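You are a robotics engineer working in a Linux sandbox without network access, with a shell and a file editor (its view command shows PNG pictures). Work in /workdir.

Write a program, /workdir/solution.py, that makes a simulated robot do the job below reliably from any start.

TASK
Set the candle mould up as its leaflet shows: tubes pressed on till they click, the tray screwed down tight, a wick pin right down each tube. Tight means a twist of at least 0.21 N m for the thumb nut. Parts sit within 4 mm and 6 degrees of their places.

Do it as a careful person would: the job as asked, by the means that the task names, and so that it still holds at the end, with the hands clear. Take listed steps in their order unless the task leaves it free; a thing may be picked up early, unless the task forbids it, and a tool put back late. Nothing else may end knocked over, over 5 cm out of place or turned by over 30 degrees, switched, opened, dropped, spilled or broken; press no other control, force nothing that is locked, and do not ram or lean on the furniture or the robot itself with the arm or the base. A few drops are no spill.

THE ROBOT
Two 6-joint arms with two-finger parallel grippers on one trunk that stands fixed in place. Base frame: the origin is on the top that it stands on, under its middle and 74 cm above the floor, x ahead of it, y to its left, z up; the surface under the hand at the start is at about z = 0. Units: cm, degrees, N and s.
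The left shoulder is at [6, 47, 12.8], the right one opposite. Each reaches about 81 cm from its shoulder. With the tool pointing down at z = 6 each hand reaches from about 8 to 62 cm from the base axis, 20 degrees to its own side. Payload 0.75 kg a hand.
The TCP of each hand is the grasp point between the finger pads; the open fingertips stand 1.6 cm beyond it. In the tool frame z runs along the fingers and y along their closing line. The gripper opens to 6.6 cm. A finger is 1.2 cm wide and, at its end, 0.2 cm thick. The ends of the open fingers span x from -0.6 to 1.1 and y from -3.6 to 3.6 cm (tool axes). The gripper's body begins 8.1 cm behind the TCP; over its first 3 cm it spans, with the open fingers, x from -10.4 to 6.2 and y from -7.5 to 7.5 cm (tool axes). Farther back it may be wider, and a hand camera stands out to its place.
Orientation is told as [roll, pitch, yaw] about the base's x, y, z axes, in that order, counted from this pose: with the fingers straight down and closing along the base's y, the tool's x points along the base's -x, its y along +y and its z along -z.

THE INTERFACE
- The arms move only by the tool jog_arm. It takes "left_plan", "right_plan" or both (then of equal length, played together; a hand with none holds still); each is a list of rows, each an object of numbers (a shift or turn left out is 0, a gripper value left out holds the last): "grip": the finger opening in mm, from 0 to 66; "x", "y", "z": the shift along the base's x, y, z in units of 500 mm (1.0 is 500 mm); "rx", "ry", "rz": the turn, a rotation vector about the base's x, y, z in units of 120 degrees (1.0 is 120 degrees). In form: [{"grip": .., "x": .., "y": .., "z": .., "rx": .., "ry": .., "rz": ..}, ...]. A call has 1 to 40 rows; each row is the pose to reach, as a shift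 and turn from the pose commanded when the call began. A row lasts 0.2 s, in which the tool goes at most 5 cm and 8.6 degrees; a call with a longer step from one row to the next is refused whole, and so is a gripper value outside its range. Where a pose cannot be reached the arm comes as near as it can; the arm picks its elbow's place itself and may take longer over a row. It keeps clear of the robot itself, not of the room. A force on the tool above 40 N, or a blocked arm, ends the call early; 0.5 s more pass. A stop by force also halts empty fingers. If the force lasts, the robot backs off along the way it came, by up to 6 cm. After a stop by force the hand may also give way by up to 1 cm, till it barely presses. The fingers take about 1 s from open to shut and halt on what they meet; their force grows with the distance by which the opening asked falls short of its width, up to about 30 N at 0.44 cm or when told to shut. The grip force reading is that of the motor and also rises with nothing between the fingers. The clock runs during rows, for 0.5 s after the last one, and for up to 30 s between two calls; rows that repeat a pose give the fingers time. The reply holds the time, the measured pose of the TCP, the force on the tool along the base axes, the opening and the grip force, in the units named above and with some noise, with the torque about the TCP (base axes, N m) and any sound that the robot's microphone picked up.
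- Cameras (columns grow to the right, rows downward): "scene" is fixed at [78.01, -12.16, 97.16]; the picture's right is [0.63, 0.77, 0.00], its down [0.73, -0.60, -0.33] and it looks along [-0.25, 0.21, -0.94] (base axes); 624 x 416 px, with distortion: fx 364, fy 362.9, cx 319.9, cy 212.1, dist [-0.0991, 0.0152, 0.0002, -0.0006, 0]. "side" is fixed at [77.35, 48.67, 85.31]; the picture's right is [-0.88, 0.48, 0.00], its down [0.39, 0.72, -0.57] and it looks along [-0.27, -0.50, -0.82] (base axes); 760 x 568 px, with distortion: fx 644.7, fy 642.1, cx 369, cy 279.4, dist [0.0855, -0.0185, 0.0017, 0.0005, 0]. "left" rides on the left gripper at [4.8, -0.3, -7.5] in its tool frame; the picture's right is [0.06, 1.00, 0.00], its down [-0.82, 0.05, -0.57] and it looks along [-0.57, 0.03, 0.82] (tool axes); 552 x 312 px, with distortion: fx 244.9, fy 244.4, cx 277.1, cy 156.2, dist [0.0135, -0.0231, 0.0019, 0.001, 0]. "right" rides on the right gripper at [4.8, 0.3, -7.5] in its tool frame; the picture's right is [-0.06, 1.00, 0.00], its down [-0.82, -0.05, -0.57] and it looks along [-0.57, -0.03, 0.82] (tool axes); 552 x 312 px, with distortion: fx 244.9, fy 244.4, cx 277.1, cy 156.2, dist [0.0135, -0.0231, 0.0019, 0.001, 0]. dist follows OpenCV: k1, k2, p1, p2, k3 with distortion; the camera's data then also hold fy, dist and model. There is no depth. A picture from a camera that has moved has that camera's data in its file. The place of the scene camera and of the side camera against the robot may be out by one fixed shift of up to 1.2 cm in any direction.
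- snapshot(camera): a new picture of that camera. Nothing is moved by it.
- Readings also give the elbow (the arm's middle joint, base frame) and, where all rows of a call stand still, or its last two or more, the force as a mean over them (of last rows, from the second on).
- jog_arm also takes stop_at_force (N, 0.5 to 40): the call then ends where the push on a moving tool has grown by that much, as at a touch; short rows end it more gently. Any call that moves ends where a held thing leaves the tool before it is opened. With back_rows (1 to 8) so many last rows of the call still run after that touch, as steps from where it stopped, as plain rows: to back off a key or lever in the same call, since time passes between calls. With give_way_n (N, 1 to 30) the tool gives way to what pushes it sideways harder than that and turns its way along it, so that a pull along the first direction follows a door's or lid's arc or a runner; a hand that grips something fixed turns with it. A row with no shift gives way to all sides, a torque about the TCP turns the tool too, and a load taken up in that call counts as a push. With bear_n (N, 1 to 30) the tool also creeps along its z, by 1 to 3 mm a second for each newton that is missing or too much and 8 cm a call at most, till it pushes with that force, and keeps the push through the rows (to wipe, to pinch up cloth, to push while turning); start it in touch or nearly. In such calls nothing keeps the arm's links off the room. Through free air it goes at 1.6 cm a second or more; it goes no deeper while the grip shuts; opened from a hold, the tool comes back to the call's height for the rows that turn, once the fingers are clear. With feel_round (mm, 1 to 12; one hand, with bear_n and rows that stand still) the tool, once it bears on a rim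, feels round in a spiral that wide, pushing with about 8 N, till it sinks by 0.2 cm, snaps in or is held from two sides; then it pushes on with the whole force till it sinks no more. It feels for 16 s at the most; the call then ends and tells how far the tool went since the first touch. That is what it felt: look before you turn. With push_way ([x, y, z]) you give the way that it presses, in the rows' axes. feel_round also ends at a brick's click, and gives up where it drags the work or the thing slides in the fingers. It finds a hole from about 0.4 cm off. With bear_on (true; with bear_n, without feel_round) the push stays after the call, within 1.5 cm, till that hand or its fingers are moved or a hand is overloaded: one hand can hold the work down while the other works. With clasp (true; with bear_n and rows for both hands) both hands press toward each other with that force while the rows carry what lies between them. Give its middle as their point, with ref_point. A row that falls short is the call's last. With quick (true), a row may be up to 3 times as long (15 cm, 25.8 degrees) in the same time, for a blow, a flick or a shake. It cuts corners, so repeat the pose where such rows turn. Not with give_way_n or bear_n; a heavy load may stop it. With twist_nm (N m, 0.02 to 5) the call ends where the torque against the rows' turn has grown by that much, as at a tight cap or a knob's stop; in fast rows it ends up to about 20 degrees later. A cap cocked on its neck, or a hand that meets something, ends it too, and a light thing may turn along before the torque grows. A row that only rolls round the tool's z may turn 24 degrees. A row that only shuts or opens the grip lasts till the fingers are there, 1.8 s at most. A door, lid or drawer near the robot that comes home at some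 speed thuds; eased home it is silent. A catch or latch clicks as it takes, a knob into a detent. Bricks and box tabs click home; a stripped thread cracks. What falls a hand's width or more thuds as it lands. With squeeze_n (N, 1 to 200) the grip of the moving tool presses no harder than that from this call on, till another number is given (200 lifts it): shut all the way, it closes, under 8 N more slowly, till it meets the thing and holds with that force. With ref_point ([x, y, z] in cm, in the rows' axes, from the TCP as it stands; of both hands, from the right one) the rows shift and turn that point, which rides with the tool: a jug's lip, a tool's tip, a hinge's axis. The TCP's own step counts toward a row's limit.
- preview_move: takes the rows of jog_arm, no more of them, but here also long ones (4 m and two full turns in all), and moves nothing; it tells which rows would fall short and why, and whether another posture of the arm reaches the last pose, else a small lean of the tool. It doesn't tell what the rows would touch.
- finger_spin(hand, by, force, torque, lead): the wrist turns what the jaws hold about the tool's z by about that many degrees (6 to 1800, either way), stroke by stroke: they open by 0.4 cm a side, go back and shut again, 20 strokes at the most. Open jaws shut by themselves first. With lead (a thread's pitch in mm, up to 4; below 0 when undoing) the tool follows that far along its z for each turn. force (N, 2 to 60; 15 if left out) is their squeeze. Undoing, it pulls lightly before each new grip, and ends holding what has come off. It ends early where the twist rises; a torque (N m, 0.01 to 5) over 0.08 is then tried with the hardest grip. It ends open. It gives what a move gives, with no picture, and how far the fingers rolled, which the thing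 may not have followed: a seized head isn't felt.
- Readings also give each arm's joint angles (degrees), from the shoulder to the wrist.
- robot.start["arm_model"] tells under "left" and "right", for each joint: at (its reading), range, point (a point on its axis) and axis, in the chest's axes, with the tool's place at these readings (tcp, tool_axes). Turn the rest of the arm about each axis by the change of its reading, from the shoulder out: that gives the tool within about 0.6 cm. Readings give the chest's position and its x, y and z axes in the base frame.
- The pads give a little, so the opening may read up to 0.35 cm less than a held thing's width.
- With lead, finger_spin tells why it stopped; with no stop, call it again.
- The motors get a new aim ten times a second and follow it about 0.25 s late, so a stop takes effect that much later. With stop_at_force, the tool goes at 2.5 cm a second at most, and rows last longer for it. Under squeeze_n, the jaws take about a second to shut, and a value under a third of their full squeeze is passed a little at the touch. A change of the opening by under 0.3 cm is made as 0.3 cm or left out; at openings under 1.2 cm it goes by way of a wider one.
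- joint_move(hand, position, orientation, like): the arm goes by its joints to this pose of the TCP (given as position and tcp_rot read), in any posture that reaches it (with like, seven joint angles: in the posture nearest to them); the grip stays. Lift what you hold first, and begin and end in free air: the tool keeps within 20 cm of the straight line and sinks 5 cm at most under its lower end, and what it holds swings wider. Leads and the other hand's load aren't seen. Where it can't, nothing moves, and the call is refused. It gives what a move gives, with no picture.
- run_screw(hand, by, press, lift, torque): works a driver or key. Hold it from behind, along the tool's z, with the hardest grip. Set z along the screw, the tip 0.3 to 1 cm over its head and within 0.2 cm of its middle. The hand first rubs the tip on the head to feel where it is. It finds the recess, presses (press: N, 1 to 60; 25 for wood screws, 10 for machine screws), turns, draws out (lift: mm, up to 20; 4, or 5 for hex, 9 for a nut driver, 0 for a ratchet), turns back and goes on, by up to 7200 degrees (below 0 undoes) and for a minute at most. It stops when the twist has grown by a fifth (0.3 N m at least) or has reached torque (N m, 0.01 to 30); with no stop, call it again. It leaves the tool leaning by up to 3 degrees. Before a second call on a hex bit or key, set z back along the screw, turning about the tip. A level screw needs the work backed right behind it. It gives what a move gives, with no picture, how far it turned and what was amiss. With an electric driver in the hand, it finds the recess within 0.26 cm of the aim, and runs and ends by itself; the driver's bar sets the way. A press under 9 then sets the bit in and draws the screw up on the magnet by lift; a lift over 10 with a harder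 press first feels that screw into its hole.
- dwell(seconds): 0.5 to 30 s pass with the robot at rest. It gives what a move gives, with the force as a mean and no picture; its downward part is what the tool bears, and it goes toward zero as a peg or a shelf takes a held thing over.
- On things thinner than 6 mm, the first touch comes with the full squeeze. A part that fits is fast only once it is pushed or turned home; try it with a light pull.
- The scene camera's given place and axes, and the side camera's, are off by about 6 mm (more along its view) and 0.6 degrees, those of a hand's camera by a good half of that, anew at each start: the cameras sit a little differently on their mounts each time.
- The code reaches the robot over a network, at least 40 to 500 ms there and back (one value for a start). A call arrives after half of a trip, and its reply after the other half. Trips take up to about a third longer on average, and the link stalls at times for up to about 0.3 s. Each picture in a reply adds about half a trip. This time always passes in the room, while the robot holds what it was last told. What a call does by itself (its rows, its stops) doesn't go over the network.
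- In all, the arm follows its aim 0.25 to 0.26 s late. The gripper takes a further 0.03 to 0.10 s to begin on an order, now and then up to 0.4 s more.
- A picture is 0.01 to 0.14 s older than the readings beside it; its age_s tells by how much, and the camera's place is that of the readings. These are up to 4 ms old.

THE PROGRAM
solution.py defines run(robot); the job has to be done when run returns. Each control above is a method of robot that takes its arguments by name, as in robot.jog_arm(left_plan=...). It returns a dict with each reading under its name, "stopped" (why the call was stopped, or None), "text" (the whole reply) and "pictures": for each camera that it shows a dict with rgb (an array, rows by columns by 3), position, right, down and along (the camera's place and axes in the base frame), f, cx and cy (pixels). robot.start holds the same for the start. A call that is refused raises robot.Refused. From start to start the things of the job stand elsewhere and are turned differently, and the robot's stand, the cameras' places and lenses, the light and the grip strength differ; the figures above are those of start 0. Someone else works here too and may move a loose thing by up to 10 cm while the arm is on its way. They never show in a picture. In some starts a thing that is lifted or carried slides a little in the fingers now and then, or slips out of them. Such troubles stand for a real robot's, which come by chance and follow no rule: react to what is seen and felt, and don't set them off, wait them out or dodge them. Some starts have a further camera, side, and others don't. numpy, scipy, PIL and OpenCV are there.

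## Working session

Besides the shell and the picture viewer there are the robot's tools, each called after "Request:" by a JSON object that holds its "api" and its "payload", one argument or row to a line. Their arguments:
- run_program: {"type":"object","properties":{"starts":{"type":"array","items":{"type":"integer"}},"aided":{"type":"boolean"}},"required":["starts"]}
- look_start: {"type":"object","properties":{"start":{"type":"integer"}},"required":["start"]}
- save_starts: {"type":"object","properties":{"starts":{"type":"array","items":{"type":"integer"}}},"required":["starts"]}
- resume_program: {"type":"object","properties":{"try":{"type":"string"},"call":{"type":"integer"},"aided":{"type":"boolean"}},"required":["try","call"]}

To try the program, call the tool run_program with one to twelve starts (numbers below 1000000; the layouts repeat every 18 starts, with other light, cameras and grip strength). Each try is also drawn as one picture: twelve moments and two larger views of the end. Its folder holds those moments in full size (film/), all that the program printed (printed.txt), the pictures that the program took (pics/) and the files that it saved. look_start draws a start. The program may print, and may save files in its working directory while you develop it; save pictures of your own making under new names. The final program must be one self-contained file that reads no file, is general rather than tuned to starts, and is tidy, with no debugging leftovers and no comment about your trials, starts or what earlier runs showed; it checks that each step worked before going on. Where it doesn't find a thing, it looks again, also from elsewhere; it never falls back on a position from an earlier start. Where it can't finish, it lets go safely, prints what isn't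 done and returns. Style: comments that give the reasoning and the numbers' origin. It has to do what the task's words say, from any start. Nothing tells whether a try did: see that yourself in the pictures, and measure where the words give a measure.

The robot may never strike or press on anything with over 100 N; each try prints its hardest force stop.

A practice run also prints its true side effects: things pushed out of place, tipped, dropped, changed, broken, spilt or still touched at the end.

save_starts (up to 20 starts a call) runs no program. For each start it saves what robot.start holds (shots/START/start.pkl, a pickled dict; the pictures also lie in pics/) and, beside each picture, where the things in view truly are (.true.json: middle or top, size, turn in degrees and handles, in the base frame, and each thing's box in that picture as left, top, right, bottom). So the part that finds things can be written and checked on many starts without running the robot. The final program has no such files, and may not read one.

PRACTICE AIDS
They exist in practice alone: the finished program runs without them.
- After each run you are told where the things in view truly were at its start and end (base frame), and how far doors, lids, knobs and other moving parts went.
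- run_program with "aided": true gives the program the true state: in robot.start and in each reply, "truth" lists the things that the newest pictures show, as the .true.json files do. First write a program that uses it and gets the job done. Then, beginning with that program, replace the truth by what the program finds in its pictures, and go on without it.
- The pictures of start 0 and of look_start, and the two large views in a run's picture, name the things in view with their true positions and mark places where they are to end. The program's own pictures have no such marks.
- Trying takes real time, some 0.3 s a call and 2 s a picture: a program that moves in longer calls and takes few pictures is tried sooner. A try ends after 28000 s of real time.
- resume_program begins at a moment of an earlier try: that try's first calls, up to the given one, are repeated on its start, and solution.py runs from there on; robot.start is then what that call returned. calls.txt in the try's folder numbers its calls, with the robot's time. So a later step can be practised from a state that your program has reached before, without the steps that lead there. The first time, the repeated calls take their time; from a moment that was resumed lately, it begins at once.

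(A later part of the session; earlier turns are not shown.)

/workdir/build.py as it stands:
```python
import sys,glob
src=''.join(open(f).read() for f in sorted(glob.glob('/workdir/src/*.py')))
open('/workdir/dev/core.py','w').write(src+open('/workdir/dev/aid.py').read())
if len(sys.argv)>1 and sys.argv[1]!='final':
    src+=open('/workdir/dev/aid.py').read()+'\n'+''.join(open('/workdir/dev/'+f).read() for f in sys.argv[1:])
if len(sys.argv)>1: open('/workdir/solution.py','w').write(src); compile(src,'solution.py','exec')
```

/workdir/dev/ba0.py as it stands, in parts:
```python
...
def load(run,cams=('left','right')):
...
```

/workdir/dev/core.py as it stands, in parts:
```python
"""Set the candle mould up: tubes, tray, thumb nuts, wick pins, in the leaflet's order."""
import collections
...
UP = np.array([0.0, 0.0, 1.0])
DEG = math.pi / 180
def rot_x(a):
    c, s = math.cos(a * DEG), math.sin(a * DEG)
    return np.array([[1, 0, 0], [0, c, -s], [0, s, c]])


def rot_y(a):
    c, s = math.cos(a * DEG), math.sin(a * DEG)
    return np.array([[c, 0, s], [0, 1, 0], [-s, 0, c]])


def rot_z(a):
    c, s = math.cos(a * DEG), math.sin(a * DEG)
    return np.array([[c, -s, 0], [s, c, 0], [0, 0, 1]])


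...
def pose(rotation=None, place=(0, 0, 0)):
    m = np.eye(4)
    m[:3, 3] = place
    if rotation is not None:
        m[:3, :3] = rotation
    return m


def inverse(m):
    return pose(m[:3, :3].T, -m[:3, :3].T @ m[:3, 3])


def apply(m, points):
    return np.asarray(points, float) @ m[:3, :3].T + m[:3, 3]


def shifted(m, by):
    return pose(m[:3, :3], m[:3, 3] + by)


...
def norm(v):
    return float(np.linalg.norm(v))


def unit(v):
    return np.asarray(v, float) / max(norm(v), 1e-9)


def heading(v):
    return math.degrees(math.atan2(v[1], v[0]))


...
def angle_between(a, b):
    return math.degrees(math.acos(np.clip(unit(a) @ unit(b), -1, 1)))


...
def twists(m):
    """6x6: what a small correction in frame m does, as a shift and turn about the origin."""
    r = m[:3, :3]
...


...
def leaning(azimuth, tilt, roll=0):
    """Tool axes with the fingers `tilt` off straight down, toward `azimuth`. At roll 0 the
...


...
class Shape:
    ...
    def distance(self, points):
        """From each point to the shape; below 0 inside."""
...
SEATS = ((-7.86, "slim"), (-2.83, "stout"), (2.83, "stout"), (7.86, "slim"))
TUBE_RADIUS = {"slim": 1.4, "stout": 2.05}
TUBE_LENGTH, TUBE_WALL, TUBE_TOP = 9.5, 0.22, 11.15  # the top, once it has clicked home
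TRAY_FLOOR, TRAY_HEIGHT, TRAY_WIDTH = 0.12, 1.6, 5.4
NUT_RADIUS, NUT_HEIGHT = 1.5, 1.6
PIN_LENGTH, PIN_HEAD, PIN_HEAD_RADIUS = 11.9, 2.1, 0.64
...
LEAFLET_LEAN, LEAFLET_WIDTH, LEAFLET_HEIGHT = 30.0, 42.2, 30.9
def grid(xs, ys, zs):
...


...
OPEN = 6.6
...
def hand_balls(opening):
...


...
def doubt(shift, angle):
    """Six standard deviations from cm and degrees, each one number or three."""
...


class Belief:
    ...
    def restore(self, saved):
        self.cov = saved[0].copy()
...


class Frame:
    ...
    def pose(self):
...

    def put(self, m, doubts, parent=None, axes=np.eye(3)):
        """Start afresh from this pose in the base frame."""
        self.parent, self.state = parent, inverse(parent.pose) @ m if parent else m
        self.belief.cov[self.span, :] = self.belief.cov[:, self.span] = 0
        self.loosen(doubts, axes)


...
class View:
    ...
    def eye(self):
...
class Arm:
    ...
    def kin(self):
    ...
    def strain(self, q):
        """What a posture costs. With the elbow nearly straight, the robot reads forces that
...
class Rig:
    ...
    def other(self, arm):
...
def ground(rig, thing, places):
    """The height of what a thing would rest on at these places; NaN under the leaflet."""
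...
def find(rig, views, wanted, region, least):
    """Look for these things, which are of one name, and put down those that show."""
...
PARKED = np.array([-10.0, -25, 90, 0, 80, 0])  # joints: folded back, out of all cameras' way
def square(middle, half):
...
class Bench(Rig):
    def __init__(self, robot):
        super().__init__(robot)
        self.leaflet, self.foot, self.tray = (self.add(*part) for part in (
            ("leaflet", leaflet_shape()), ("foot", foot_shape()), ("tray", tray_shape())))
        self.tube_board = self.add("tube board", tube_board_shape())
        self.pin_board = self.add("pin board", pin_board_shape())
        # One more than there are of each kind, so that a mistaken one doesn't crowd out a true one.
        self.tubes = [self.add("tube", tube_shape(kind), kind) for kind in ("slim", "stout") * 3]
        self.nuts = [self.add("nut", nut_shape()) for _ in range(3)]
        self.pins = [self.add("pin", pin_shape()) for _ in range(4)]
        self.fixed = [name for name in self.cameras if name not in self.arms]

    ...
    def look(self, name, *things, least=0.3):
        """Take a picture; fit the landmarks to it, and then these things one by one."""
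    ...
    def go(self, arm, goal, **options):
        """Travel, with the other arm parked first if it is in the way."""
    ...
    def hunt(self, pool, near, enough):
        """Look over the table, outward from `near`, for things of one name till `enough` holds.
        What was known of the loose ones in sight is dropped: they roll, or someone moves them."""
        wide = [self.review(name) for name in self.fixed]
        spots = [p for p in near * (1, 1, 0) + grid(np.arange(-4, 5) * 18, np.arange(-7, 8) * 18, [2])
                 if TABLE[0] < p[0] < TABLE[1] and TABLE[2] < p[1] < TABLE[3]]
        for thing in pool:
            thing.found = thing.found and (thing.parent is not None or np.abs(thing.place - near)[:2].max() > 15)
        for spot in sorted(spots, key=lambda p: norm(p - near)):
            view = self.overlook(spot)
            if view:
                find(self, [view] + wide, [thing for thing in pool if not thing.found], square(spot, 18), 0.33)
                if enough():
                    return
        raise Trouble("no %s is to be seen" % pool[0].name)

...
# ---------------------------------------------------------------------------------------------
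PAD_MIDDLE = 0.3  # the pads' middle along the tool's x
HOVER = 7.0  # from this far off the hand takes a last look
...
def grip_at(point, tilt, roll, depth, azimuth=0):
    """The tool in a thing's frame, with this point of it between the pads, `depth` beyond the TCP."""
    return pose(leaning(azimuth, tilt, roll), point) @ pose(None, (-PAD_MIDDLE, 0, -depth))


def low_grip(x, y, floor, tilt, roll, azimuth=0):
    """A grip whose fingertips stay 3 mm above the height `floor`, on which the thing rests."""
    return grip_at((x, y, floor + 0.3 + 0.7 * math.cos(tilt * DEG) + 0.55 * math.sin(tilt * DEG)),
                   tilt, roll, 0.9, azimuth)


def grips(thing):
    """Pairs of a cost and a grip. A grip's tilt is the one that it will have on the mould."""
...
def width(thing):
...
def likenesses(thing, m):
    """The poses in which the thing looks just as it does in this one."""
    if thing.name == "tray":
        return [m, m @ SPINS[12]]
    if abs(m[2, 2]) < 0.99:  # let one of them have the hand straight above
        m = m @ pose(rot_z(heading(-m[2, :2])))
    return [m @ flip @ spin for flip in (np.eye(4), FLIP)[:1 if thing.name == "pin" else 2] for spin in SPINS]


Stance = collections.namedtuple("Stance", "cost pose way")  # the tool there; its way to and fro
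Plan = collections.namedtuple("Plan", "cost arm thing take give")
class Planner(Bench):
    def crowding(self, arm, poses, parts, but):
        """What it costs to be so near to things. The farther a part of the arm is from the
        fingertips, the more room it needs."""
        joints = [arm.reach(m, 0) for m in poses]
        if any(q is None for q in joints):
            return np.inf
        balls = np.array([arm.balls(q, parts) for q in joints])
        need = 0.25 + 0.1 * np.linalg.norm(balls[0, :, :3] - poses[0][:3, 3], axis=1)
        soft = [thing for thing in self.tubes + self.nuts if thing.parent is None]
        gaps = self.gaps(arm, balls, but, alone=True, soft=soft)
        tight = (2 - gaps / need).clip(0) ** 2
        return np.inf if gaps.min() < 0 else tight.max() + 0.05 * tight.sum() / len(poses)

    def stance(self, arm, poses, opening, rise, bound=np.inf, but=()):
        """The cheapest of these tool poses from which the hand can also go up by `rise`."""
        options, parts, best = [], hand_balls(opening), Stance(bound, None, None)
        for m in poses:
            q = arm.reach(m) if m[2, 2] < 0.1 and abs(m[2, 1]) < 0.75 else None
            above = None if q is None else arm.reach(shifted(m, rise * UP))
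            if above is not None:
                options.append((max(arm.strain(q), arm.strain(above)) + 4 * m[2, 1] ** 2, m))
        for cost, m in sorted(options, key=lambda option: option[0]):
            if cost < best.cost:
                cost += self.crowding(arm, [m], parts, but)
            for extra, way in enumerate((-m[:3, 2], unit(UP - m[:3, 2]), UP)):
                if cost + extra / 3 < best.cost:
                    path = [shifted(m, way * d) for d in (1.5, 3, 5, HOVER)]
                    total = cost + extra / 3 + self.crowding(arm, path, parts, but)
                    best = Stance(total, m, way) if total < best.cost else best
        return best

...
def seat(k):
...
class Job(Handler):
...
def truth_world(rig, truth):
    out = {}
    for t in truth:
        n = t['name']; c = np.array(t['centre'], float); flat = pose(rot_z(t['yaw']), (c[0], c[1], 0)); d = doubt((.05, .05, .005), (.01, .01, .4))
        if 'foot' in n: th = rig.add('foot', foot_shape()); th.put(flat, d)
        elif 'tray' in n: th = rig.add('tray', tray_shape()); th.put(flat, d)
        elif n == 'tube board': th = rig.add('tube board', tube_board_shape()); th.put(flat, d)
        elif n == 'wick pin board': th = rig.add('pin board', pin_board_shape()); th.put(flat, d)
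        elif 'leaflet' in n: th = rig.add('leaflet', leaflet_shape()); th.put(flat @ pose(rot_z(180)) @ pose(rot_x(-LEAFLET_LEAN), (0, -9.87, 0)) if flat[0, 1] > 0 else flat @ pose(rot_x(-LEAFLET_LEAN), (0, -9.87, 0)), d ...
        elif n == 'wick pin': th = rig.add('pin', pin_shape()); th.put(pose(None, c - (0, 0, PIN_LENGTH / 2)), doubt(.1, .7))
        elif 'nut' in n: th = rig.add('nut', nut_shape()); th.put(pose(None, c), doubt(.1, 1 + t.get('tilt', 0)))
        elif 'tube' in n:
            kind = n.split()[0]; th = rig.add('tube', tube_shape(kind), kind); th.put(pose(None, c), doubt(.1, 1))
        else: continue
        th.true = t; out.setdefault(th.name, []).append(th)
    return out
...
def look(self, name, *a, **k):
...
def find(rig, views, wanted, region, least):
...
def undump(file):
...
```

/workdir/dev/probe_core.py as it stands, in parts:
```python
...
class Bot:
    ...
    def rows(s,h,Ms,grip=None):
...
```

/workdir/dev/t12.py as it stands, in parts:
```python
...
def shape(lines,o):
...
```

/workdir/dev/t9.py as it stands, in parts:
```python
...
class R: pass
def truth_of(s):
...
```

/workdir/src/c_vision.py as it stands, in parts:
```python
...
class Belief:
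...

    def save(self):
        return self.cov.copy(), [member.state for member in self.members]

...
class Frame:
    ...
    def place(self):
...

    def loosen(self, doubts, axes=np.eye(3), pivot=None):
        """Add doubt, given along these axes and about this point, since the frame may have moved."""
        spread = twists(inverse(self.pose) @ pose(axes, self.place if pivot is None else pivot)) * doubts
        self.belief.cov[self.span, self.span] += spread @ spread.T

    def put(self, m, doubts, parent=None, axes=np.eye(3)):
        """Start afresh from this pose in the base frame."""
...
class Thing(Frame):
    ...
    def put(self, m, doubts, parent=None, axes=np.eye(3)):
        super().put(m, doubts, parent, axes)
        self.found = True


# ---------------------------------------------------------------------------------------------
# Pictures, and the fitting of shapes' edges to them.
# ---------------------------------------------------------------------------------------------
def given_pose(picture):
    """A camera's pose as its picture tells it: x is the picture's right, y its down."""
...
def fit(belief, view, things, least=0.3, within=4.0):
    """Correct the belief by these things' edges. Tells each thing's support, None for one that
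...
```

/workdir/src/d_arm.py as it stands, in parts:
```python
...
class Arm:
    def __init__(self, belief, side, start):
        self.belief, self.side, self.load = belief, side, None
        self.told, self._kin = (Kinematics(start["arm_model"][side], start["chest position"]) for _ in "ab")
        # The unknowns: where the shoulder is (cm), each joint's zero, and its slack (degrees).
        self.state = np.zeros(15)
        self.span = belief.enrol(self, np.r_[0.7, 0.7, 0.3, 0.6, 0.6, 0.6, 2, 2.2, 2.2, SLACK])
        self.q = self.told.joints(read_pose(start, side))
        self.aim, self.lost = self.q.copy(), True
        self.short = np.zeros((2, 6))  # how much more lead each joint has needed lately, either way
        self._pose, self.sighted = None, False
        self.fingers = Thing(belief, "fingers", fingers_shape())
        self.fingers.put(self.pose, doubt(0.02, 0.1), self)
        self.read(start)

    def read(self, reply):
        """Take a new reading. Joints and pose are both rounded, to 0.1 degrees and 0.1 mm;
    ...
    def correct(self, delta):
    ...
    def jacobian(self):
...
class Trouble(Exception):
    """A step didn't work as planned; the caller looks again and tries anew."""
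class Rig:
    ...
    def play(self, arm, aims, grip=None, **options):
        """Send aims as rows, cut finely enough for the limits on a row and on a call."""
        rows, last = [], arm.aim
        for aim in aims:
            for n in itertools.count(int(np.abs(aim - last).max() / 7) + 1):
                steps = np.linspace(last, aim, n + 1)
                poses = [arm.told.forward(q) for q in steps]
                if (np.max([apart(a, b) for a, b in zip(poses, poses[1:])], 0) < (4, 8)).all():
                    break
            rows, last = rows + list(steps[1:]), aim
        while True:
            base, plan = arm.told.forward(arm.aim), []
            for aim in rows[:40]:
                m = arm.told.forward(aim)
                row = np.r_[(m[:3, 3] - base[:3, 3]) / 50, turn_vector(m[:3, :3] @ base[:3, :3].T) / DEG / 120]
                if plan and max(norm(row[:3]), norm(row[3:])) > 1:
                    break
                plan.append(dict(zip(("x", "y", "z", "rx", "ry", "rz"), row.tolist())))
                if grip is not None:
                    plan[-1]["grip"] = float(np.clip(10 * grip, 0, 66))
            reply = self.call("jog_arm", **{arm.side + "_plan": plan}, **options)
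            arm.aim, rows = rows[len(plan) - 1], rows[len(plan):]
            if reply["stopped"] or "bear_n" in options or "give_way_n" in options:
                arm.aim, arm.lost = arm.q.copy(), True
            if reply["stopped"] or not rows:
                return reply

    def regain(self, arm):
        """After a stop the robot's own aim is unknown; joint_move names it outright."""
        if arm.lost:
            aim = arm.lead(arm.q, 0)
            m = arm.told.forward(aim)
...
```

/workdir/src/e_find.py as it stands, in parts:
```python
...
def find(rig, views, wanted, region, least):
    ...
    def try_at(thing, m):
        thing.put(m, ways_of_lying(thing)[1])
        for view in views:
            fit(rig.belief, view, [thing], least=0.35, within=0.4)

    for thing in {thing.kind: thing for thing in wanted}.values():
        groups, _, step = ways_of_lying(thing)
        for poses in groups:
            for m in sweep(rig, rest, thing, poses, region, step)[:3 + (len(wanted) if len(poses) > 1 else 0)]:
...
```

View /workdir/view/a.png

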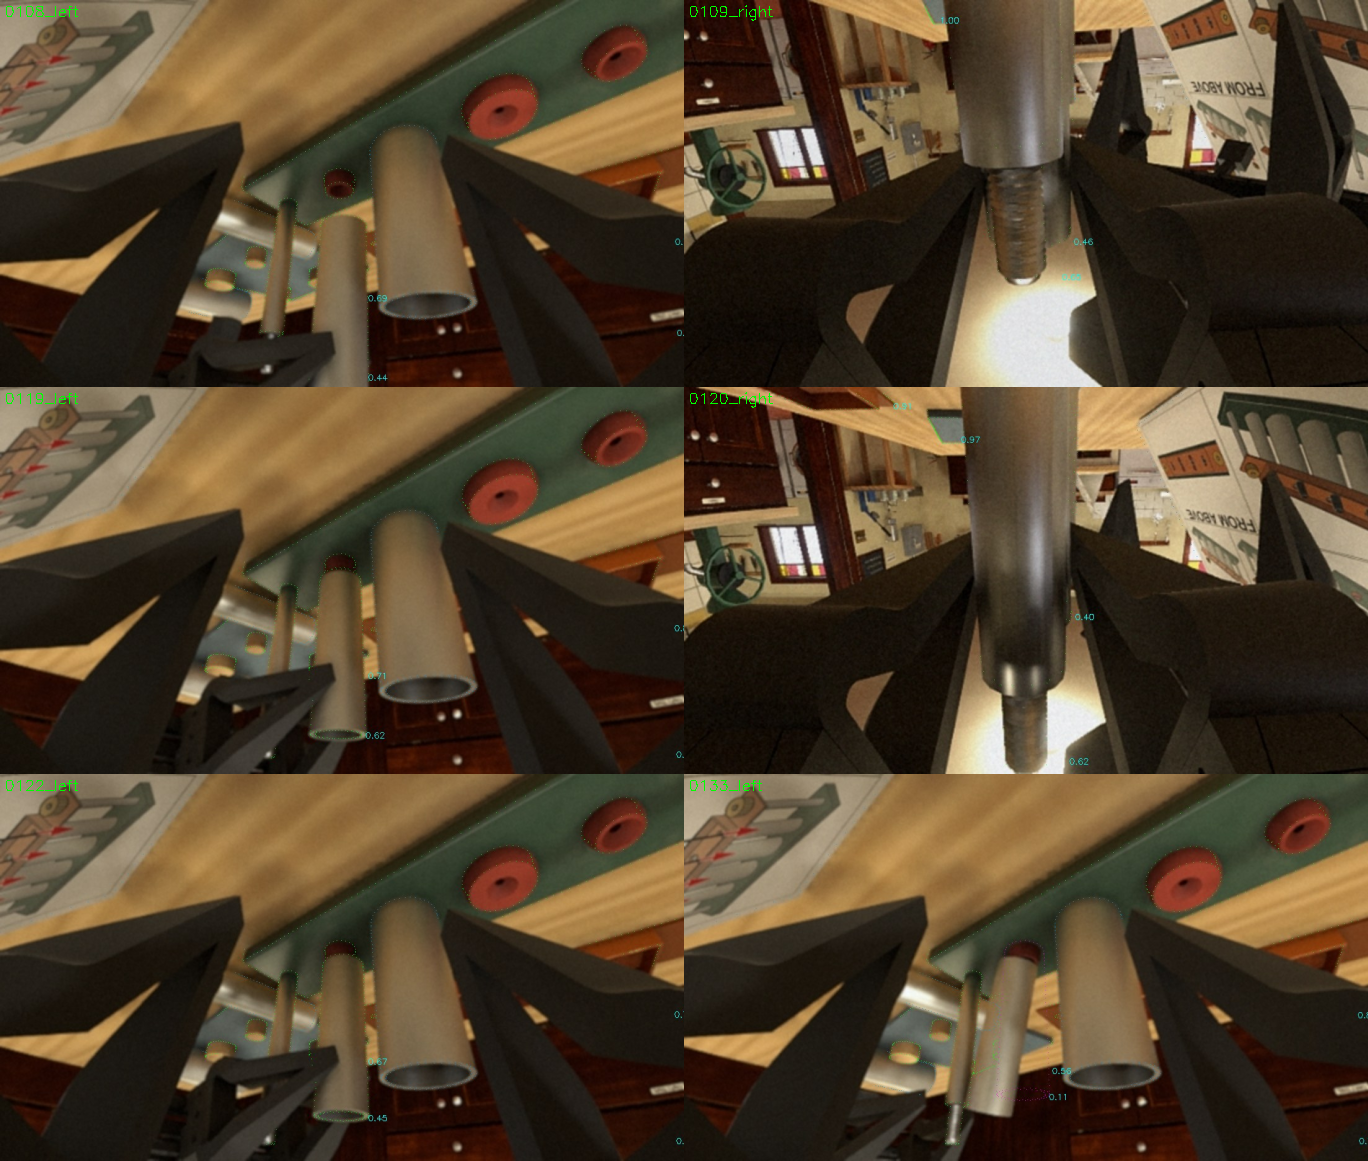

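```bash
cd /workdir; python3 build.py; cat > dev/t28.py <<'EOF'
from core import *
import glob
for s in (5,14):
    f=sorted(glob.glob(f'/workdir/runs/020_start{s}/find*.pk'))[-1]
    j,(views,wanted,region,least)=undump(f)
    find(j,views,wanted,region,least)
    for t in j.tubes:
        if t.found and not t.parent:
            print(s,t.kind,t.place,t.pose[:3,2])
            for arm in j.arms.values():
                out=[]
                for cost,g in grips(t):
                    tk=j.stance(arm,[m@g for m in likenesses(t,t.pose)],min(OPEN,width(t)+1.6),6)
                    gv=[j.stance(arm,[m@g for m in likenesses(t,j.foot.pose@seat(k)) if m[2,2]>0],min(OPEN,width(t)+1),4,but=[t]).cost for k,(x,kind) in enumerate(SEATS) if kind==t.kind and k not in j.seated]
                    if np.isfinite(tk.cost): out.append('t%.0f%s z%.1f: %.1f/%s'%(angle_between(g[:3,2],-UP),'^' if g[2,0]>0 else 'v',g[2,3],tk.cost,np.round(gv,1)))
                print('  ',arm.side,out)
    print(j.seated.keys())
EOF
cd dev; OMP_NUM_THREADS=1 python3 t28.py
```

```text
   0   find [stout,slim,slim,stout] [ 38.  74. -44.  -8.] -> ['[ 53.56 -27.38   3.02]/91', None, None, None] ['stout 0.67', 'stout 0.44', 'slim 0.41', 'slim 0.40', 'slim 0.16'] (3.7s)
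5 stout [ 53.56 -27.38   3.02] [-0.85  0.53  0.02]
   left []
   right ['t35^ z2.7: 6.6/[inf]', 't45v z3.1: 5.6/[inf]', 't45^ z0.6: 5.3/[inf]', 't55v z3.0: 12.0/[inf]', 't55v z1.0: 4.1/[inf]', 't55^ z2.5: 5.1/[inf]', 't55^ z0.5: 4.7/[inf]', 't65v z3.0: 4.6/[inf]', 't65v z1.0: 4.2/[inf]', 't65^ z2.4: 4.8/[inf]', 't65^ z0.4: 4.6/[inf]', 't75v z2.9: 4.4/[inf]', 't75v z0.9: 4.1/[inf]', 't75^ z2.3: 4.0/[inf]', 't75^ z0.3: 4.4/[inf]']
dict_keys([1, 0])
   0   find [slim,stout] [ 36.  72. -39.  -3.] -> [None, None] ['stout 0.41', 'slim 0.39', 'slim 0.38', 'stout 0.27', 'stout 0.21'] (3.4s)
14 stout [59.23 -5.23  2.36] [-0.98  0.19  0.02]
   left []
   right ['t55^ z2.5: 10.3/[inf]', 't55^ z0.5: 11.5/[inf]', 't65^ z2.4: 13.2/[inf]']
14 slim [ 70.46 -37.47   1.01] [ 0.69  0.73 -0.03]
   left []
   right []
dict_keys([0, 1])
```

```bash
cd /workdir/dev; cat > t29.py <<'EOF'
from t9 import truth_of
for s in range(18):
    print(s, ' | '.join('%s %s y%.0f t%.0f'%(t['name'][:5],[round(c,1) for c in t['centre']],t['yaw'],t.get('tilt',0)) for t in truth_of(s) if 'mould tube' in t['name']))
EOF
python3 t29.py; grep -o '"stopped[^,]*' -r /workdir/runs/020_start8/calls.txt | head -3; tail -3 /workdir/runs/020_start8/calls.txt | cut -c1-300; python3 - <<'EOF'
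import pickle
L=pickle.load(open('/workdir/runs/020_start8/log.pkl','rb'))
print(repr(L[-1][2]['stopped']), L[-1][2]['right_opening'], L[-1][2].get('heard'))
EOF
```

```text
0 slim  [52.3, -23.0, 2.3] y12 t90 | stout [54.3, -16.7, 5.7] y99 t0 | stout [48.0, -30.6, 3.0] y87 t90 | slim  [42.7, -12.9, 1.4] y99 t90
1 slim  [56.5, -25.0, 2.3] y62 t90 | stout [69.6, -21.2, 2.1] y167 t90 | stout [48.8, -31.4, 2.9] y-46 t91 | slim  [48.9, -12.0, 1.4] y74 t90
2 slim  [55.4, -36.4, 2.3] y-73 t90 | stout [51.2, -26.8, 3.0] y2 t90 | stout [45.9, -33.7, 5.7] y91 t0 | slim  [43.9, -27.8, 2.3] y-129 t90
3 slim  [44.8, -29.7, 2.3] y26 t91 | stout [46.7, -17.2, 5.7] y86 t0 | stout [33.7, -28.5, 2.9] y19 t90 | slim  [37.3, -19.5, 2.3] y-118 t90
4 slim  [60.5, -22.6, 2.3] y61 t90 | stout [57.7, -17.2, 5.7] y104 t0 | stout [45.1, -24.1, 2.8] y124 t80 | slim  [49.3, -10.3, 1.4] y-76 t90
5 slim  [59.4, -49.6, 1.4] y71 t90 | stout [62.1, -22.7, 5.7] y85 t0 | stout [54.2, -27.9, 3.0] y-120 t90 | slim  [51.0, -20.4, 2.3] y-40 t90
6 slim  [64.2, -41.9, 1.4] y93 t90 | stout [71.4, -15.7, 2.1] y-180 t90 | stout [49.1, -29.1, 5.7] y95 t0 | slim  [54.2, -21.5, 2.3] y-135 t90
7 slim  [60.0, -33.7, 2.3] y159 t90 | stout [58.4, -26.5, 2.9] y110 t89 | stout [46.1, -35.8, 2.9] y93 t90 | slim  [44.6, -27.0, 2.3] y99 t89
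8 slim  [59.1, -33.1, 2.3] y-19 t90 | stout [61.8, -23.1, 5.7] y101 t0 | stout [47.5, -27.8, 2.6] y127 t83 | slim  [49.1, -22.0, 2.3] y-86 t91
9 slim  [59.7, -30.1, 2.3] y11 t89 | stout [57.0, -21.4, 5.7] y84 t0 | stout [51.0, -26.9, 3.0] y27 t90 | slim  [44.5, -16.4, 2.3] y-104 t89
10 slim  [57.5, -32.6, 5.7] y97 t0 | stout [54.1, -27.7, 3.0] y-101 t90 | stout [31.9, -37.5, 2.1] y14 t90 | slim  [43.9, -21.8, 2.3] y92 t89
11 slim  [55.4, -35.6, 1.4] y88 t90 | stout [57.6, -14.6, 3.0] y-124 t90 | stout [43.6, -29.4, 2.9] y4 t90 | slim  [50.9, -20.9, 2.3] y80 t90
12 slim  [62.5, -32.7, 2.3] y44 t91 | stout [61.4, -26.7, 5.7] y73 t0 | stout [49.2, -26.0, 2.9] y72 t90 | slim  [55.7, -25.8, 2.3] y162 t90
13 slim  [53.3, -29.7, 2.3] y-6 t90 | stout [59.0, -22.0, 2.9] y133 t91 | stout [30.2, -28.6, 2.1] y-5 t90 | slim  [43.3, -10.8, 1.4] y-89 t90
14 slim  [70.7, -37.0, 1.4] y-44 t91 | stout [59.7, -5.0, 2.4] y-102 t90 | stout [35.0, -28.0, 2.1] y4 t90 | slim  [45.1, -18.2, 2.3] y-123 t80
15 slim  [62.0, -26.1, 2.3] y-145 t90 | stout [63.7, -12.0, 2.2] y61 t92 | stout [52.4, -26.3, 3.0] y80 t90 | slim  [53.9, -17.7, 2.3] y-2 t90
16 slim  [55.4, -30.2, 2.3] y-12 t90 | stout [54.9, -19.5, 3.0] y-173 t90 | stout [43.0, -19.2, 2.5] y82 t96 | slim  [47.5, -14.7, 2.3] y87 t90
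17 slim  [56.3, -38.0, 2.3] y-154 t91 | stout [61.1, -28.7, 3.0] y94 t90 | stout [50.1, -34.5, 5.7] y91 t0 | slim  [53.0, -28.8, 2.3] y-177 t90
32 76.5 s jog_arm
33 78.0 s jog_arm
34 80.7 s jog_arm
'stopped in row 8 (right hand): the held thing left the tool; the commanded pose is now the measured one' 0.0 None
```

```bash
cd /workdir; python3 - <<'EOF'
import re
def sub(f,a,b,n=1):
    s=open(f).read(); assert s.count(a)>=1,(f,a); open(f,'w').write(s.replace(a,b) if n==0 else s.replace(a,b,n))
sub('src/c_vision.py','''    def save(self):''','''    def learn(self, rows, miss, doubts):
        """Take in a measurement: these rows times the unknowns should change by `miss`."""
        reach = self.cov @ rows.T
        gain = reach @ np.linalg.inv(rows @ reach + np.diag(np.square(doubts)))
        self.correct(gain @ miss)
        self.cov = self.cov - gain @ reach.T

    def save(self):''')
sub('src/c_vision.py','''    def loosen(self, doubts''','''    def shifts(self, at, against=None):
        """The same for a point that rides with this frame, as seen from another frame."""
        return twists(pose(place=-at))[:3] @ (self.jacobian() - (against.jacobian() if against else 0))

    def loosen(self, doubts''')
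sub('src/c_vision.py','''        super().put(m, doubts, parent, axes)
        self.found = True
''','''        super().put(m, doubts, parent, axes)
        self.found = True

    def lose(self):
        """It keeps its last place, as a hint where to look."""
        self.put(self.pose, np.zeros(6))
        self.found = False
''')
sub('src/e_find.py','''            fit(rig.belief, view, [thing], least=0.35, within=0.4)
''','''            fit(rig.belief, view, [thing], least=0.35, within=0.4)
        if thing.place[2] < m[2, 3] and not thing.shape.boxes:  # it can't have sunk into the table
            sunk = min(m[2, 3], width(thing) / 2) - thing.place[2]
            rig.belief.learn(thing.shifts(thing.place)[2:], [max(0, sunk)], [0.05 if sunk > 0 else 10])
''')
sub('src/d_arm.py','''        self.belief, self.side, self.load = belief, side, None
''','''        self.belief, self.side = belief, side
        self.load, self.width = None, 0.0  # what it holds, and how wide that is between the pads
        self.exit = None  # while it is among things, the way by which it can leave
''')
sub('src/d_arm.py','''                arm.aim, arm.lost = arm.q.copy(), True
            if reply''','''                arm.aim, arm.lost = arm.q.copy(), True
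            for holder in self.arms.values():
                if holder.load and (holder.opening < holder.width - 0.5
                                    or holder is arm and "left the tool" in str(reply["stopped"])):
                    thing, holder.load = holder.load, None
                    thing.lose()
                    raise Trouble("the %s slipped out of the fingers" % thing.name)
            if reply''')
EOF
cat > dev/q4.py <<'EOF'
EOF
sed -n 1,5p dev/t9.py; cat dev/q3.py | head -30
```

```text
from core import *
import json
class R: pass
def truth_of(s):
    out={}
def rel(job, thing, target):
    m = inverse(target) @ inverse(job.foot.pose) @ thing.pose
    return 'REL %s %s tilt %s' % (tag(thing), m[:3, 3], m[:2, 2] * np.sign(m[2, 2]) / DEG)
GIVE = np.array([1.33, 0.216, 0.252, 5.5, 1.54, 5.5])
def run(robot):
    robot, job = start_job(robot, '/workdir/runs/016_start%d/hover.ck' % 1)
    try:
        arm, tube, k, cameras, give = job.tmp
        job.glide(arm, shifted(arm.pose, -.7 * UP), step=.4); job.look_at_load(arm, cameras, .3); print(rel(job, tube, seat(k)))
        goal, extra = arm.told.forward(arm.q), np.zeros(6)
        for push in (3, 6, 10, 14, 18, 22, 26, 30, 30, 33, 15, 0):
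            m = arm.told.forward(arm.q); goal[2, 3] = m[2, 3]; q = arm.told.joints(goal)
            J = twists(pose(place=-m[:3, 3])) @ arm.told.joint_twists(arm.q); tau = -J[2] * push / 100
            extra += .6 * (q - arm.q)
            aim = arm.lead(q, 0) + extra + GIVE * tau
            r = job.play(arm, [aim] * 5); m = arm.told.forward(arm.q)
            print(push, r['stopped'], 'F', np.array(r['right_mean force']), 'd', m[:3, 3] - goal[:3, 3], 'q-q*', arm.q - q, 'tau', tau, [k for k in r if not k.startswith(('left', 'right', 'chest', 'time', 'text', 'stopped', 'pictures'))])
            if push in (14, 26, 33, 0): job.foot.loosen(doubt((.1, .1, 0), (0, 0, .3))); arm.belief.cov[arm.span.stop-6:arm.span.stop, arm.span.stop-6:arm.span.stop] += np.eye(6) * .25; job.look_at_load(arm, cameras, 1); print('    ', rel(job, tube, seat(k)), arm.state[9:])
    except Exception: traceback.print_exc()
    finally: robot.save()
```

```bash
cd /workdir; python3 - <<'EOF'
def sub(f,a,b,n=1):
    s=open(f).read(); assert s.count(a)>=1,(f,a); open(f,'w').write(s.replace(a,b) if n==0 else s.replace(a,b,n))
sub('src/c_vision.py','''    def put(self, m, doubts, parent=None, axes=np.eye(3)):
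        """Start afresh''','''    def relabel(self, by):
        """Swap its axes for others, in which it looks the same."""
        cov, change = self.belief.cov, twists(inverse(by))
        cov[self.span] = change @ cov[self.span]
        cov[:, self.span] = cov[:, self.span] @ change.T
        self.state = self.state @ by

    def put(self, m, doubts, parent=None, axes=np.eye(3)):
        """Start afresh''')
sub('src/f_bench.py','''                if enough():
                    return
        raise Trouble("no %s is to be seen" % pool[0].name)''','''                result = enough()
                if result:
                    return result
        raise Trouble("no %s is to be seen where a hand can take it" % pool[0].name)''')
sub('src/f_bench.py','''for things of one name till `enough` holds.
        What was known''','''for things of one name till `enough` gives a
        result. What was known''')
EOF
cat > src/g_plan.py <<'EOF'


# ---------------------------------------------------------------------------------------------
# Choosing how to take a thing: the grip has to suit both where it lies and where it is to go.
# ---------------------------------------------------------------------------------------------
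PAD_MIDDLE = 0.3  # the pads' middle along the tool's x
HOVER = 7.0  # from this far off the hand takes a last look
SPINS = [pose(rot_z(a)) for a in range(0, 360, 15)]
FLIP = pose(rot_x(180))
# How far a thing is lifted off its place, and from how far over its goal it is lowered.
RISES = {"tube": (6, 4), "tray": (4, 4), "nut": (4, 4), "pin": (6.5, 11)}

Grip = collections.namedtuple("Grip", "cost pose width")  # the tool in the thing's frame
Stance = collections.namedtuple("Stance", "cost pose way")  # the tool there; its way to and fro
Plan = collections.namedtuple("Plan", "cost arm thing grip take give goal")


def grip_at(point, tilt, roll, depth, azimuth=0):
    """The tool in a thing's frame, with this point of it between the pads, `depth` beyond the TCP."""
    return pose(leaning(azimuth, tilt, roll), point) @ pose(None, (-PAD_MIDDLE, 0, -depth))


def low_grip(x, y, floor, tilt, roll, azimuth=0):
    """A grip whose fingertips stay 3 mm above the height `floor`, on which the thing rests."""
    return grip_at((x, y, floor + 0.3 + 0.7 * math.cos(tilt * DEG) + 0.55 * math.sin(tilt * DEG)),
                   tilt, roll, 0.9, azimuth)


def width(thing):
    return 2 * {"tube": TUBE_RADIUS.get(thing.kind), "nut": NUT_RADIUS, "pin": PIN_HEAD_RADIUS,
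                "tray": TRAY_WIDTH / 2}[thing.name]


def grips(thing):
    """The ways to hold it. A grip's tilt is the one that it will have on the mould."""
    leans, across = list(itertools.product((0, 10, 20, 30, 40, 50, 60, 70), (0, 180))), width(thing)
    if thing.name == "tube":  # pressing is the harder for the wrist, the more it is tilted
        return [Grip((tilt / 60) ** 2 + (2.5 - z) / 3 + 0.5 * (roll == 0), grip_at((0, 0, z), tilt, roll, 0.5), across)
                for tilt in (25, 35, 45, 55, 65, 75) for roll in (0, 180) for z in (2.5, 0.5)]
    if thing.name == "tray":  # across both walls; off its middle, its weight turns it in the pads
        return [Grip((tilt / 50) ** 2 + (x / 2) ** 2, low_grip(-x, 0, 0, tilt, roll), across)
                for tilt, roll in leans for x in (0, 2, 4)]
    if thing.name == "nut":
        return [Grip((tilt / 30) ** 2, low_grip(0, 0, -NUT_HEIGHT / 2, tilt, roll), across) for tilt, roll in leans]
    return [Grip((tilt / 60) ** 2, grip_at((0, 0, PIN_LENGTH - 0.9), tilt, roll, 0.9), across) for tilt, roll in leans]


def likenesses(thing, m, flips=False):
    """The poses in which the thing looks just as it does in this one."""
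    if thing.name == "tray":
        return [m, m @ SPINS[12]]
    if abs(m[2, 2]) < 0.99:  # let one of them have the hand straight above
        m = m @ pose(rot_z(heading(-m[2, :2])))
    return [m @ flip @ spin for flip in (np.eye(4), FLIP)[:1 + (flips and thing.name != "pin")] for spin in SPINS]


class Planner(Bench):
    def crowding(self, arm, poses, parts, but):
        """What it costs to be so near to things. The farther a part of the arm is from the
        fingertips, the more room it needs."""
        joints = [arm.reach(m, 0) for m in poses]
        if any(q is None for q in joints):
            return np.inf
        balls = np.array([arm.balls(q, parts) for q in joints])
        need = 0.25 + 0.1 * np.linalg.norm(balls[0, :, :3] - poses[0][:3, 3], axis=1)
        soft = [thing for thing in self.tubes + self.nuts if thing.parent is None]
        gaps = self.gaps(arm, balls, but, alone=True, soft=soft)
        tight = (2 - gaps / need).clip(0) ** 2
        return np.inf if gaps.min() < 0 else tight.max() + 0.05 * tight.sum() / len(poses)

    def stance(self, arm, poses, opening, rise, bound=np.inf, but=()):
        """The cheapest of these tool poses from which the hand can also go up by `rise`."""
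        options, parts, best = [], hand_balls(min(OPEN, opening)), Stance(bound, None, None)
        for m in poses:
            q = arm.reach(m) if m[2, 2] < 0.1 and abs(m[2, 1]) < 0.75 else None
            above = None if q is None else arm.reach(shifted(m, rise * UP))
            if above is not None:
                options.append((max(arm.strain(q), arm.strain(above)) + 4 * m[2, 1] ** 2, m))
        for cost, m in sorted(options, key=lambda option: option[0]):
            if cost < best.cost:
                cost += self.crowding(arm, [m], parts, but)
            for extra, way in enumerate((-m[:3, 2], unit(UP - m[:3, 2]), UP)):
                if cost + extra / 3 < best.cost:
                    path = [shifted(m, way * d) for d in (1.5, 3, 5, HOVER)]
                    total = cost + extra / 3 + self.crowding(arm, path, parts, but)
                    best = Stance(total, m, way) if total < best.cost else best
        return best

    def takes(self, thing, bound=np.inf):
        """The beginnings of plans: arm, grip and stance, the cheapest first."""
        lying, options = likenesses(thing, thing.pose, True), []
        for arm, grip in itertools.product(self.arms.values(), grips(thing)):
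            take = self.stance(arm, [m @ grip.pose for m in lying], grip.width + 1.6, RISES[thing.name][0],
                               bound - grip.cost)
            if take.pose is not None:
                options.append(Plan(grip.cost + take.cost, arm, thing, grip, take, None, None))
        return sorted(options, key=lambda plan: plan.cost)

    def finish(self, beginnings, target, bound=np.inf):
        """The best of these plans for bringing its thing to the target, or None."""
        best = None
        for plan in beginnings:
            if plan.cost < bound:
                poses = [m @ plan.grip.pose for m in likenesses(plan.thing, target)]
                give = self.stance(plan.arm, poses, plan.grip.width + 1, RISES[plan.thing.name][1],
                                   bound - plan.cost, [plan.thing])
                if give.pose is not None:
                    best, bound = plan._replace(cost=plan.cost + give.cost, give=give), plan.cost + give.cost
        return best

    def direct(self, thing, goals, bound=np.inf):
        """The best plan to one of the goals, which are poses in the foot's frame. Those far from
        the thing's side of the table come first, since a filled place is in the hand's way."""
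        best, beginnings = None, self.takes(thing, bound)
        shoulder = min((arm.kin.shoulder for arm in self.arms.values()), key=lambda s: norm(s - thing.place))
        order = sorted(goals, key=lambda key: -norm((self.foot.pose @ goals[key][1])[:3, 3] - shoulder))
        for skipped, key in enumerate(order):
            if goals[key][0] == thing.kind:
                plan = self.finish(beginnings, self.foot.pose @ goals[key][1], bound - 4 * skipped)
                if plan:
                    best = plan._replace(cost=plan.cost + 4 * skipped, goal=key)
                    bound = best.cost
        return best

    def spots(self, arm, thing, near):
        """Poses for a thing to stand on the bare table, the nearest to a point first."""
        places = grid(np.arange(26, 66, 4), np.arange(-44, 45, 4), [0])
        room = self.gaps(arm, np.c_[places + 8 * UP, np.zeros(len(places))] * (1, 1, 0, 0) + (0, 0, 9, 9),
                         [thing], alone=True)
        height = {"tube": TUBE_LENGTH / 2, "nut": NUT_HEIGHT / 2}.get(thing.name, 0)
        places = places[(room >= 0) & (ground(self, self.nuts[0], places) == 0)]
        return [pose(None, place + height * UP) for place in sorted(places, key=lambda place: norm(place - near))]

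    def detour(self, thing, goals):
        """A plan to a spot on the table from which there is a good direct one, or None."""
        beginnings, saved, best = self.takes(thing), (self.belief.save(), thing.parent), None
        for spot in self.spots(self.arms["left"], thing, self.foot.place)[:40] if beginnings else ():
            bound = best.cost if best else np.inf
            first = self.finish(beginnings, spot, bound)
            if first:
                thing.put(spot, np.zeros(6))
                second = self.direct(thing, goals, bound - first.cost)
                best = first._replace(cost=first.cost + second.cost, goal=spot) if second else best
                self.belief.restore(saved[0])
                thing.parent = saved[1]
        return best

    def choose(self, pool, goals):
        """The best plan for any loose thing of the pool; by way of the table if it has to be."""
        kinds = [kind for kind, _ in goals.values()]
        loose = [t for t in pool if t.found and t.parent is not self.foot and t.kind in kinds]
        best = None
        for thing in loose:
            best = self.direct(thing, goals, best.cost if best else np.inf) or best
        for thing in loose:
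            best = best or self.detour(thing, goals)
        return best
EOF
python3 - <<'EOF'
s=open('/workdir/src/g_plan.py').read()
a=s.index('        room = self.gaps(arm, np.c_'); b=s.index('        height = {"tube"')
s=s[:a]+'''        room = np.min([other.shape.distance(apply(inverse(other.pose), places + UP)) for other in self.things
                       if other.found and other is not thing], 0)
'''+s[b:]
s=s.replace('(room >= 0)','(room > 4)').replace('def spots(self, arm, thing, near)','def spots(self, thing, near)').replace('self.spots(self.arms["left"], thing,','self.spots(thing,')
open('/workdir/src/g_plan.py','w').write(s)
EOF
python3 build.py; cat > dev/world.py <<'EOF'
from core import *
from t9 import truth_of, R
def world(s, stage):
    r=R(); r.start=pickle.load(open(f'/workdir/shots/{s}/start.pkl','rb')); j=Job(r); T=truth_of(s); d=doubt(.01,.01)
    pins=iter(j.pins); nuts=iter(j.nuts)
    if not any(t['name']=='wick pin board' for t in T):
        P=[t for t in T if t['name']=='wick pin']; c=np.mean([t['centre'] for t in P],0); y=P[0]['yaw']
        T=T+[dict(name='wick pin board',centre=c-rot_z(y)@(0,4.5,0),yaw=y)]
    for t in T:
        n=t['name']; c=np.array(t['centre'],float); flat=pose(rot_z(t['yaw']),(c[0],c[1],0))
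        if 'foot' in n: j.foot.put(flat,d)
        elif 'tray' in n: j.tray.put(flat,d)
        elif n=='tube board': j.tube_board.put(flat,d)
        elif n=='wick pin board': j.pin_board.put(flat,d)
        elif 'leaflet' in n: j.leaflet.put((flat@pose(rot_z(180)) if flat[0,1]>0 else flat)@pose(rot_x(-LEAFLET_LEAN),(0,-9.87,0)),d)
        elif n=='wick pin': next(pins).put(pose(None,c-(0,0,PIN_LENGTH/2)),d)
        elif 'mould tube' in n and stage<0:
            [u for u in j.tubes if u.kind==n.split()[0] and not u.found][0].put(pose(rot_z(t['yaw'])@rot_x(t.get('tilt',0)),c),d)
    for t in T:
        if 'nut' in t['name']:
            c=np.array(t['centre'],float); o=apply(inverse(j.pin_board.pose),c); k=int(abs(o[1])-8>abs(o[0])-9); out=j.pin_board.pose[:3,k]*np.sign(o[k])
            next(nuts).put(pose(rot_z(heading(out))@rot_y(t['tilt']),c),d)
    for k,(x,kind) in enumerate(SEATS if stage>=0 else ()):
        t=[t for t in j.tubes if t.kind==kind and not t.found][0]; t.put(j.foot.pose@seat(k),d,j.foot)
    if stage>0: j.tray.put(j.foot.pose@pose(None,(0,0,TUBE_TOP)),d,j.foot)
    for a in j.arms.values(): a.q=PARKED.copy()
    return j
def desc(p):
    if not p: return '   none   '
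    return '%s %4.1f t%2.0f/%2.0f%s e%2.0f/%2.0f'%(p.arm.side[0],p.cost,angle_between(p.take.pose[:3,2],-UP),angle_between(p.give.pose[:3,2],-UP),'^' if p.give.pose[2,0]>0 else 'v',p.arm.reach(p.take.pose)[2],p.arm.reach(p.give.pose)[2])
EOF
cat > dev/t30.py <<'EOF'
from world import *
for s in range(int(sys.argv[1]),18,2):
    j=world(s,-1); goals={k:(kind,seat(k)) for k,(x,kind) in enumerate(SEATS)}; out='%2d'%s; t0=time.time()
    while goals:
        p=j.choose(j.tubes,goals)
        if not p: out+=' | NONE'; break
        if isinstance(p.goal,np.ndarray): out+=' | via %s %s'%(p.goal[:2,3],desc(p)); p.thing.put(p.goal,doubt(.01,.01))
        else: out+=' | %d %s'%(p.goal,desc(p)); p.thing.put(j.foot.pose@goals.pop(p.goal)[1],doubt(.01,.01),j.foot)
    print(out,'%.0fs'%(time.time()-t0),flush=True)
EOF
cd dev; (OMP_NUM_THREADS=1 python3 t30.py 0 > /tmp/a0 & OMP_NUM_THREADS=1 python3 t30.py 1 > /tmp/a1; wait); sort -n /tmp/a0 /tmp/a1
```

```text
 0 | 2 r  5.6 t35/35^ e81/60 | 1 r  9.5 t60/35^ e142/74 | 0 r  9.5 t15/75v e58/103 | NONE 2s
 1 | 2 r  6.5 t46/45v e130/61 | 1 r 11.2 t56/35^ e52/69 | 0 r 12.2 t15/75v e72/97 | NONE 2s
 2 | 2 r  8.7 t55/55v e83/82 | 3 r 11.0 t38/55v e115/68 | 1 r  8.8 t47/45^ e80/80 | 0 r  5.0 t29/65^ e120/109 3s
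 3 | 3 r  2.3 t57/35^ e97/56 | 2 r  1.8 t25/25^ e89/60 | 1 r  1.7 t55/35^ e123/62 | 0 r  3.8 t55/35^ e74/92 2s
 4 | 2 r  6.3 t45/45v e74/59 | 1 r  8.9 t57/45^ e138/61 | 0 r 10.9 t15/75v e56/98 | NONE 1s
 5 | 2 r  8.0 t55/55^ e75/69 | 1 r 13.4 t55/35^ e101/57 | 0 r 10.9 t29/65^ e106/42 | via [26. 24.] r  8.2 t15/75v e91/49 | 3 l  0.8 t25/25^ e141/81 9s
 6 | 2 r  7.3 t55/55v e95/62 | 0 r 13.5 t25/65^ e86/96 | 3 r 19.7 t25/65v e69/51 | NONE 1s
 7 | 3 r  6.3 t26/65v e124/66 | 2 r  4.8 t38/55v e132/57 | 0 r  7.2 t65/25^ e90/74 | via [ 38. -36.] r 12.2 t30/65v e89/146 | 1 r  2.0 t25/25^ e122/68 8s
 8 | 2 r 10.0 t65/65v e91/60 | 1 r  9.2 t54/45^ e133/58 | 0 r  8.2 t26/65^ e106/67 | NONE 2s
 9 | 3 r  3.6 t37/55^ e112/52 | 2 r  2.1 t45/45v e90/65 | 1 r  3.4 t45/45^ e75/73 | 0 r  4.5 t54/35^ e49/86 2s
10 | 3 r  2.8 t55/55v e79/64 | 2 r  2.4 t35/55v e131/64 | 1 r  4.9 t56/35^ e121/54 | 0 r  2.7 t16/75v e109/104 1s
11 | 2 r  6.8 t35/55v e110/55 | 1 r 11.0 t45/45^ e54/68 | 0 r  8.8 t55/35^ e126/82 | via [50. -4.] r 17.6 t45/45^ e104/55 | 3 l 12.5 t35/35v e43/86 10s
12 | 2 r  6.7 t55/55^ e76/59 | 1 r  6.9 t55/35^ e116/66 | 0 r  8.7 t45/45v e96/101 | via [26. 20.] r 11.6 t14/75v e58/50 | 3 l  1.6 t35/35v e119/65 10s
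13 | 2 r  6.4 t35/55v e145/65 | 1 r  8.5 t54/35^ e106/61 | 0 r  7.5 t55/35^ e94/66 | NONE 2s
14 | 2 r 12.4 t45/45^ e131/53 | 3 r 11.0 t 5/75v e86/92 | via [ 42. -12.] r 13.8 t56/35^ e75/98 | 0 l 10.3 t45/45v e47/96 | via [54.  4.] r 18.9 t29/65^ e43/45 | 1 l  4.4 t35/35^ e57/93 13s
15 | 3 r  2.9 t15/75v e69/71 | 2 r  1.6 t45/45^ e113/59 | 0 r  6.7 t47/45^ e64/79 | 1 r 17.4 t45/45^ e43/59 1s
16 | 3 r  1.9 t35/55^ e89/56 | 2 r  1.9 t45/45^ e72/66 | 1 r  2.7 t50/35^ e124/68 | 0 r  2.1 t56/35^ e115/73 1s
17 | 3 r  5.2 t24/65v e57/61 | 2 r  2.8 t55/55v e116/69 | 0 r 11.2 t25/65^ e84/103 | via [ 42. -40.] r  9.1 t29/65^ e89/125 | 1 r  1.9 t25/25^ e105/66 10s
```

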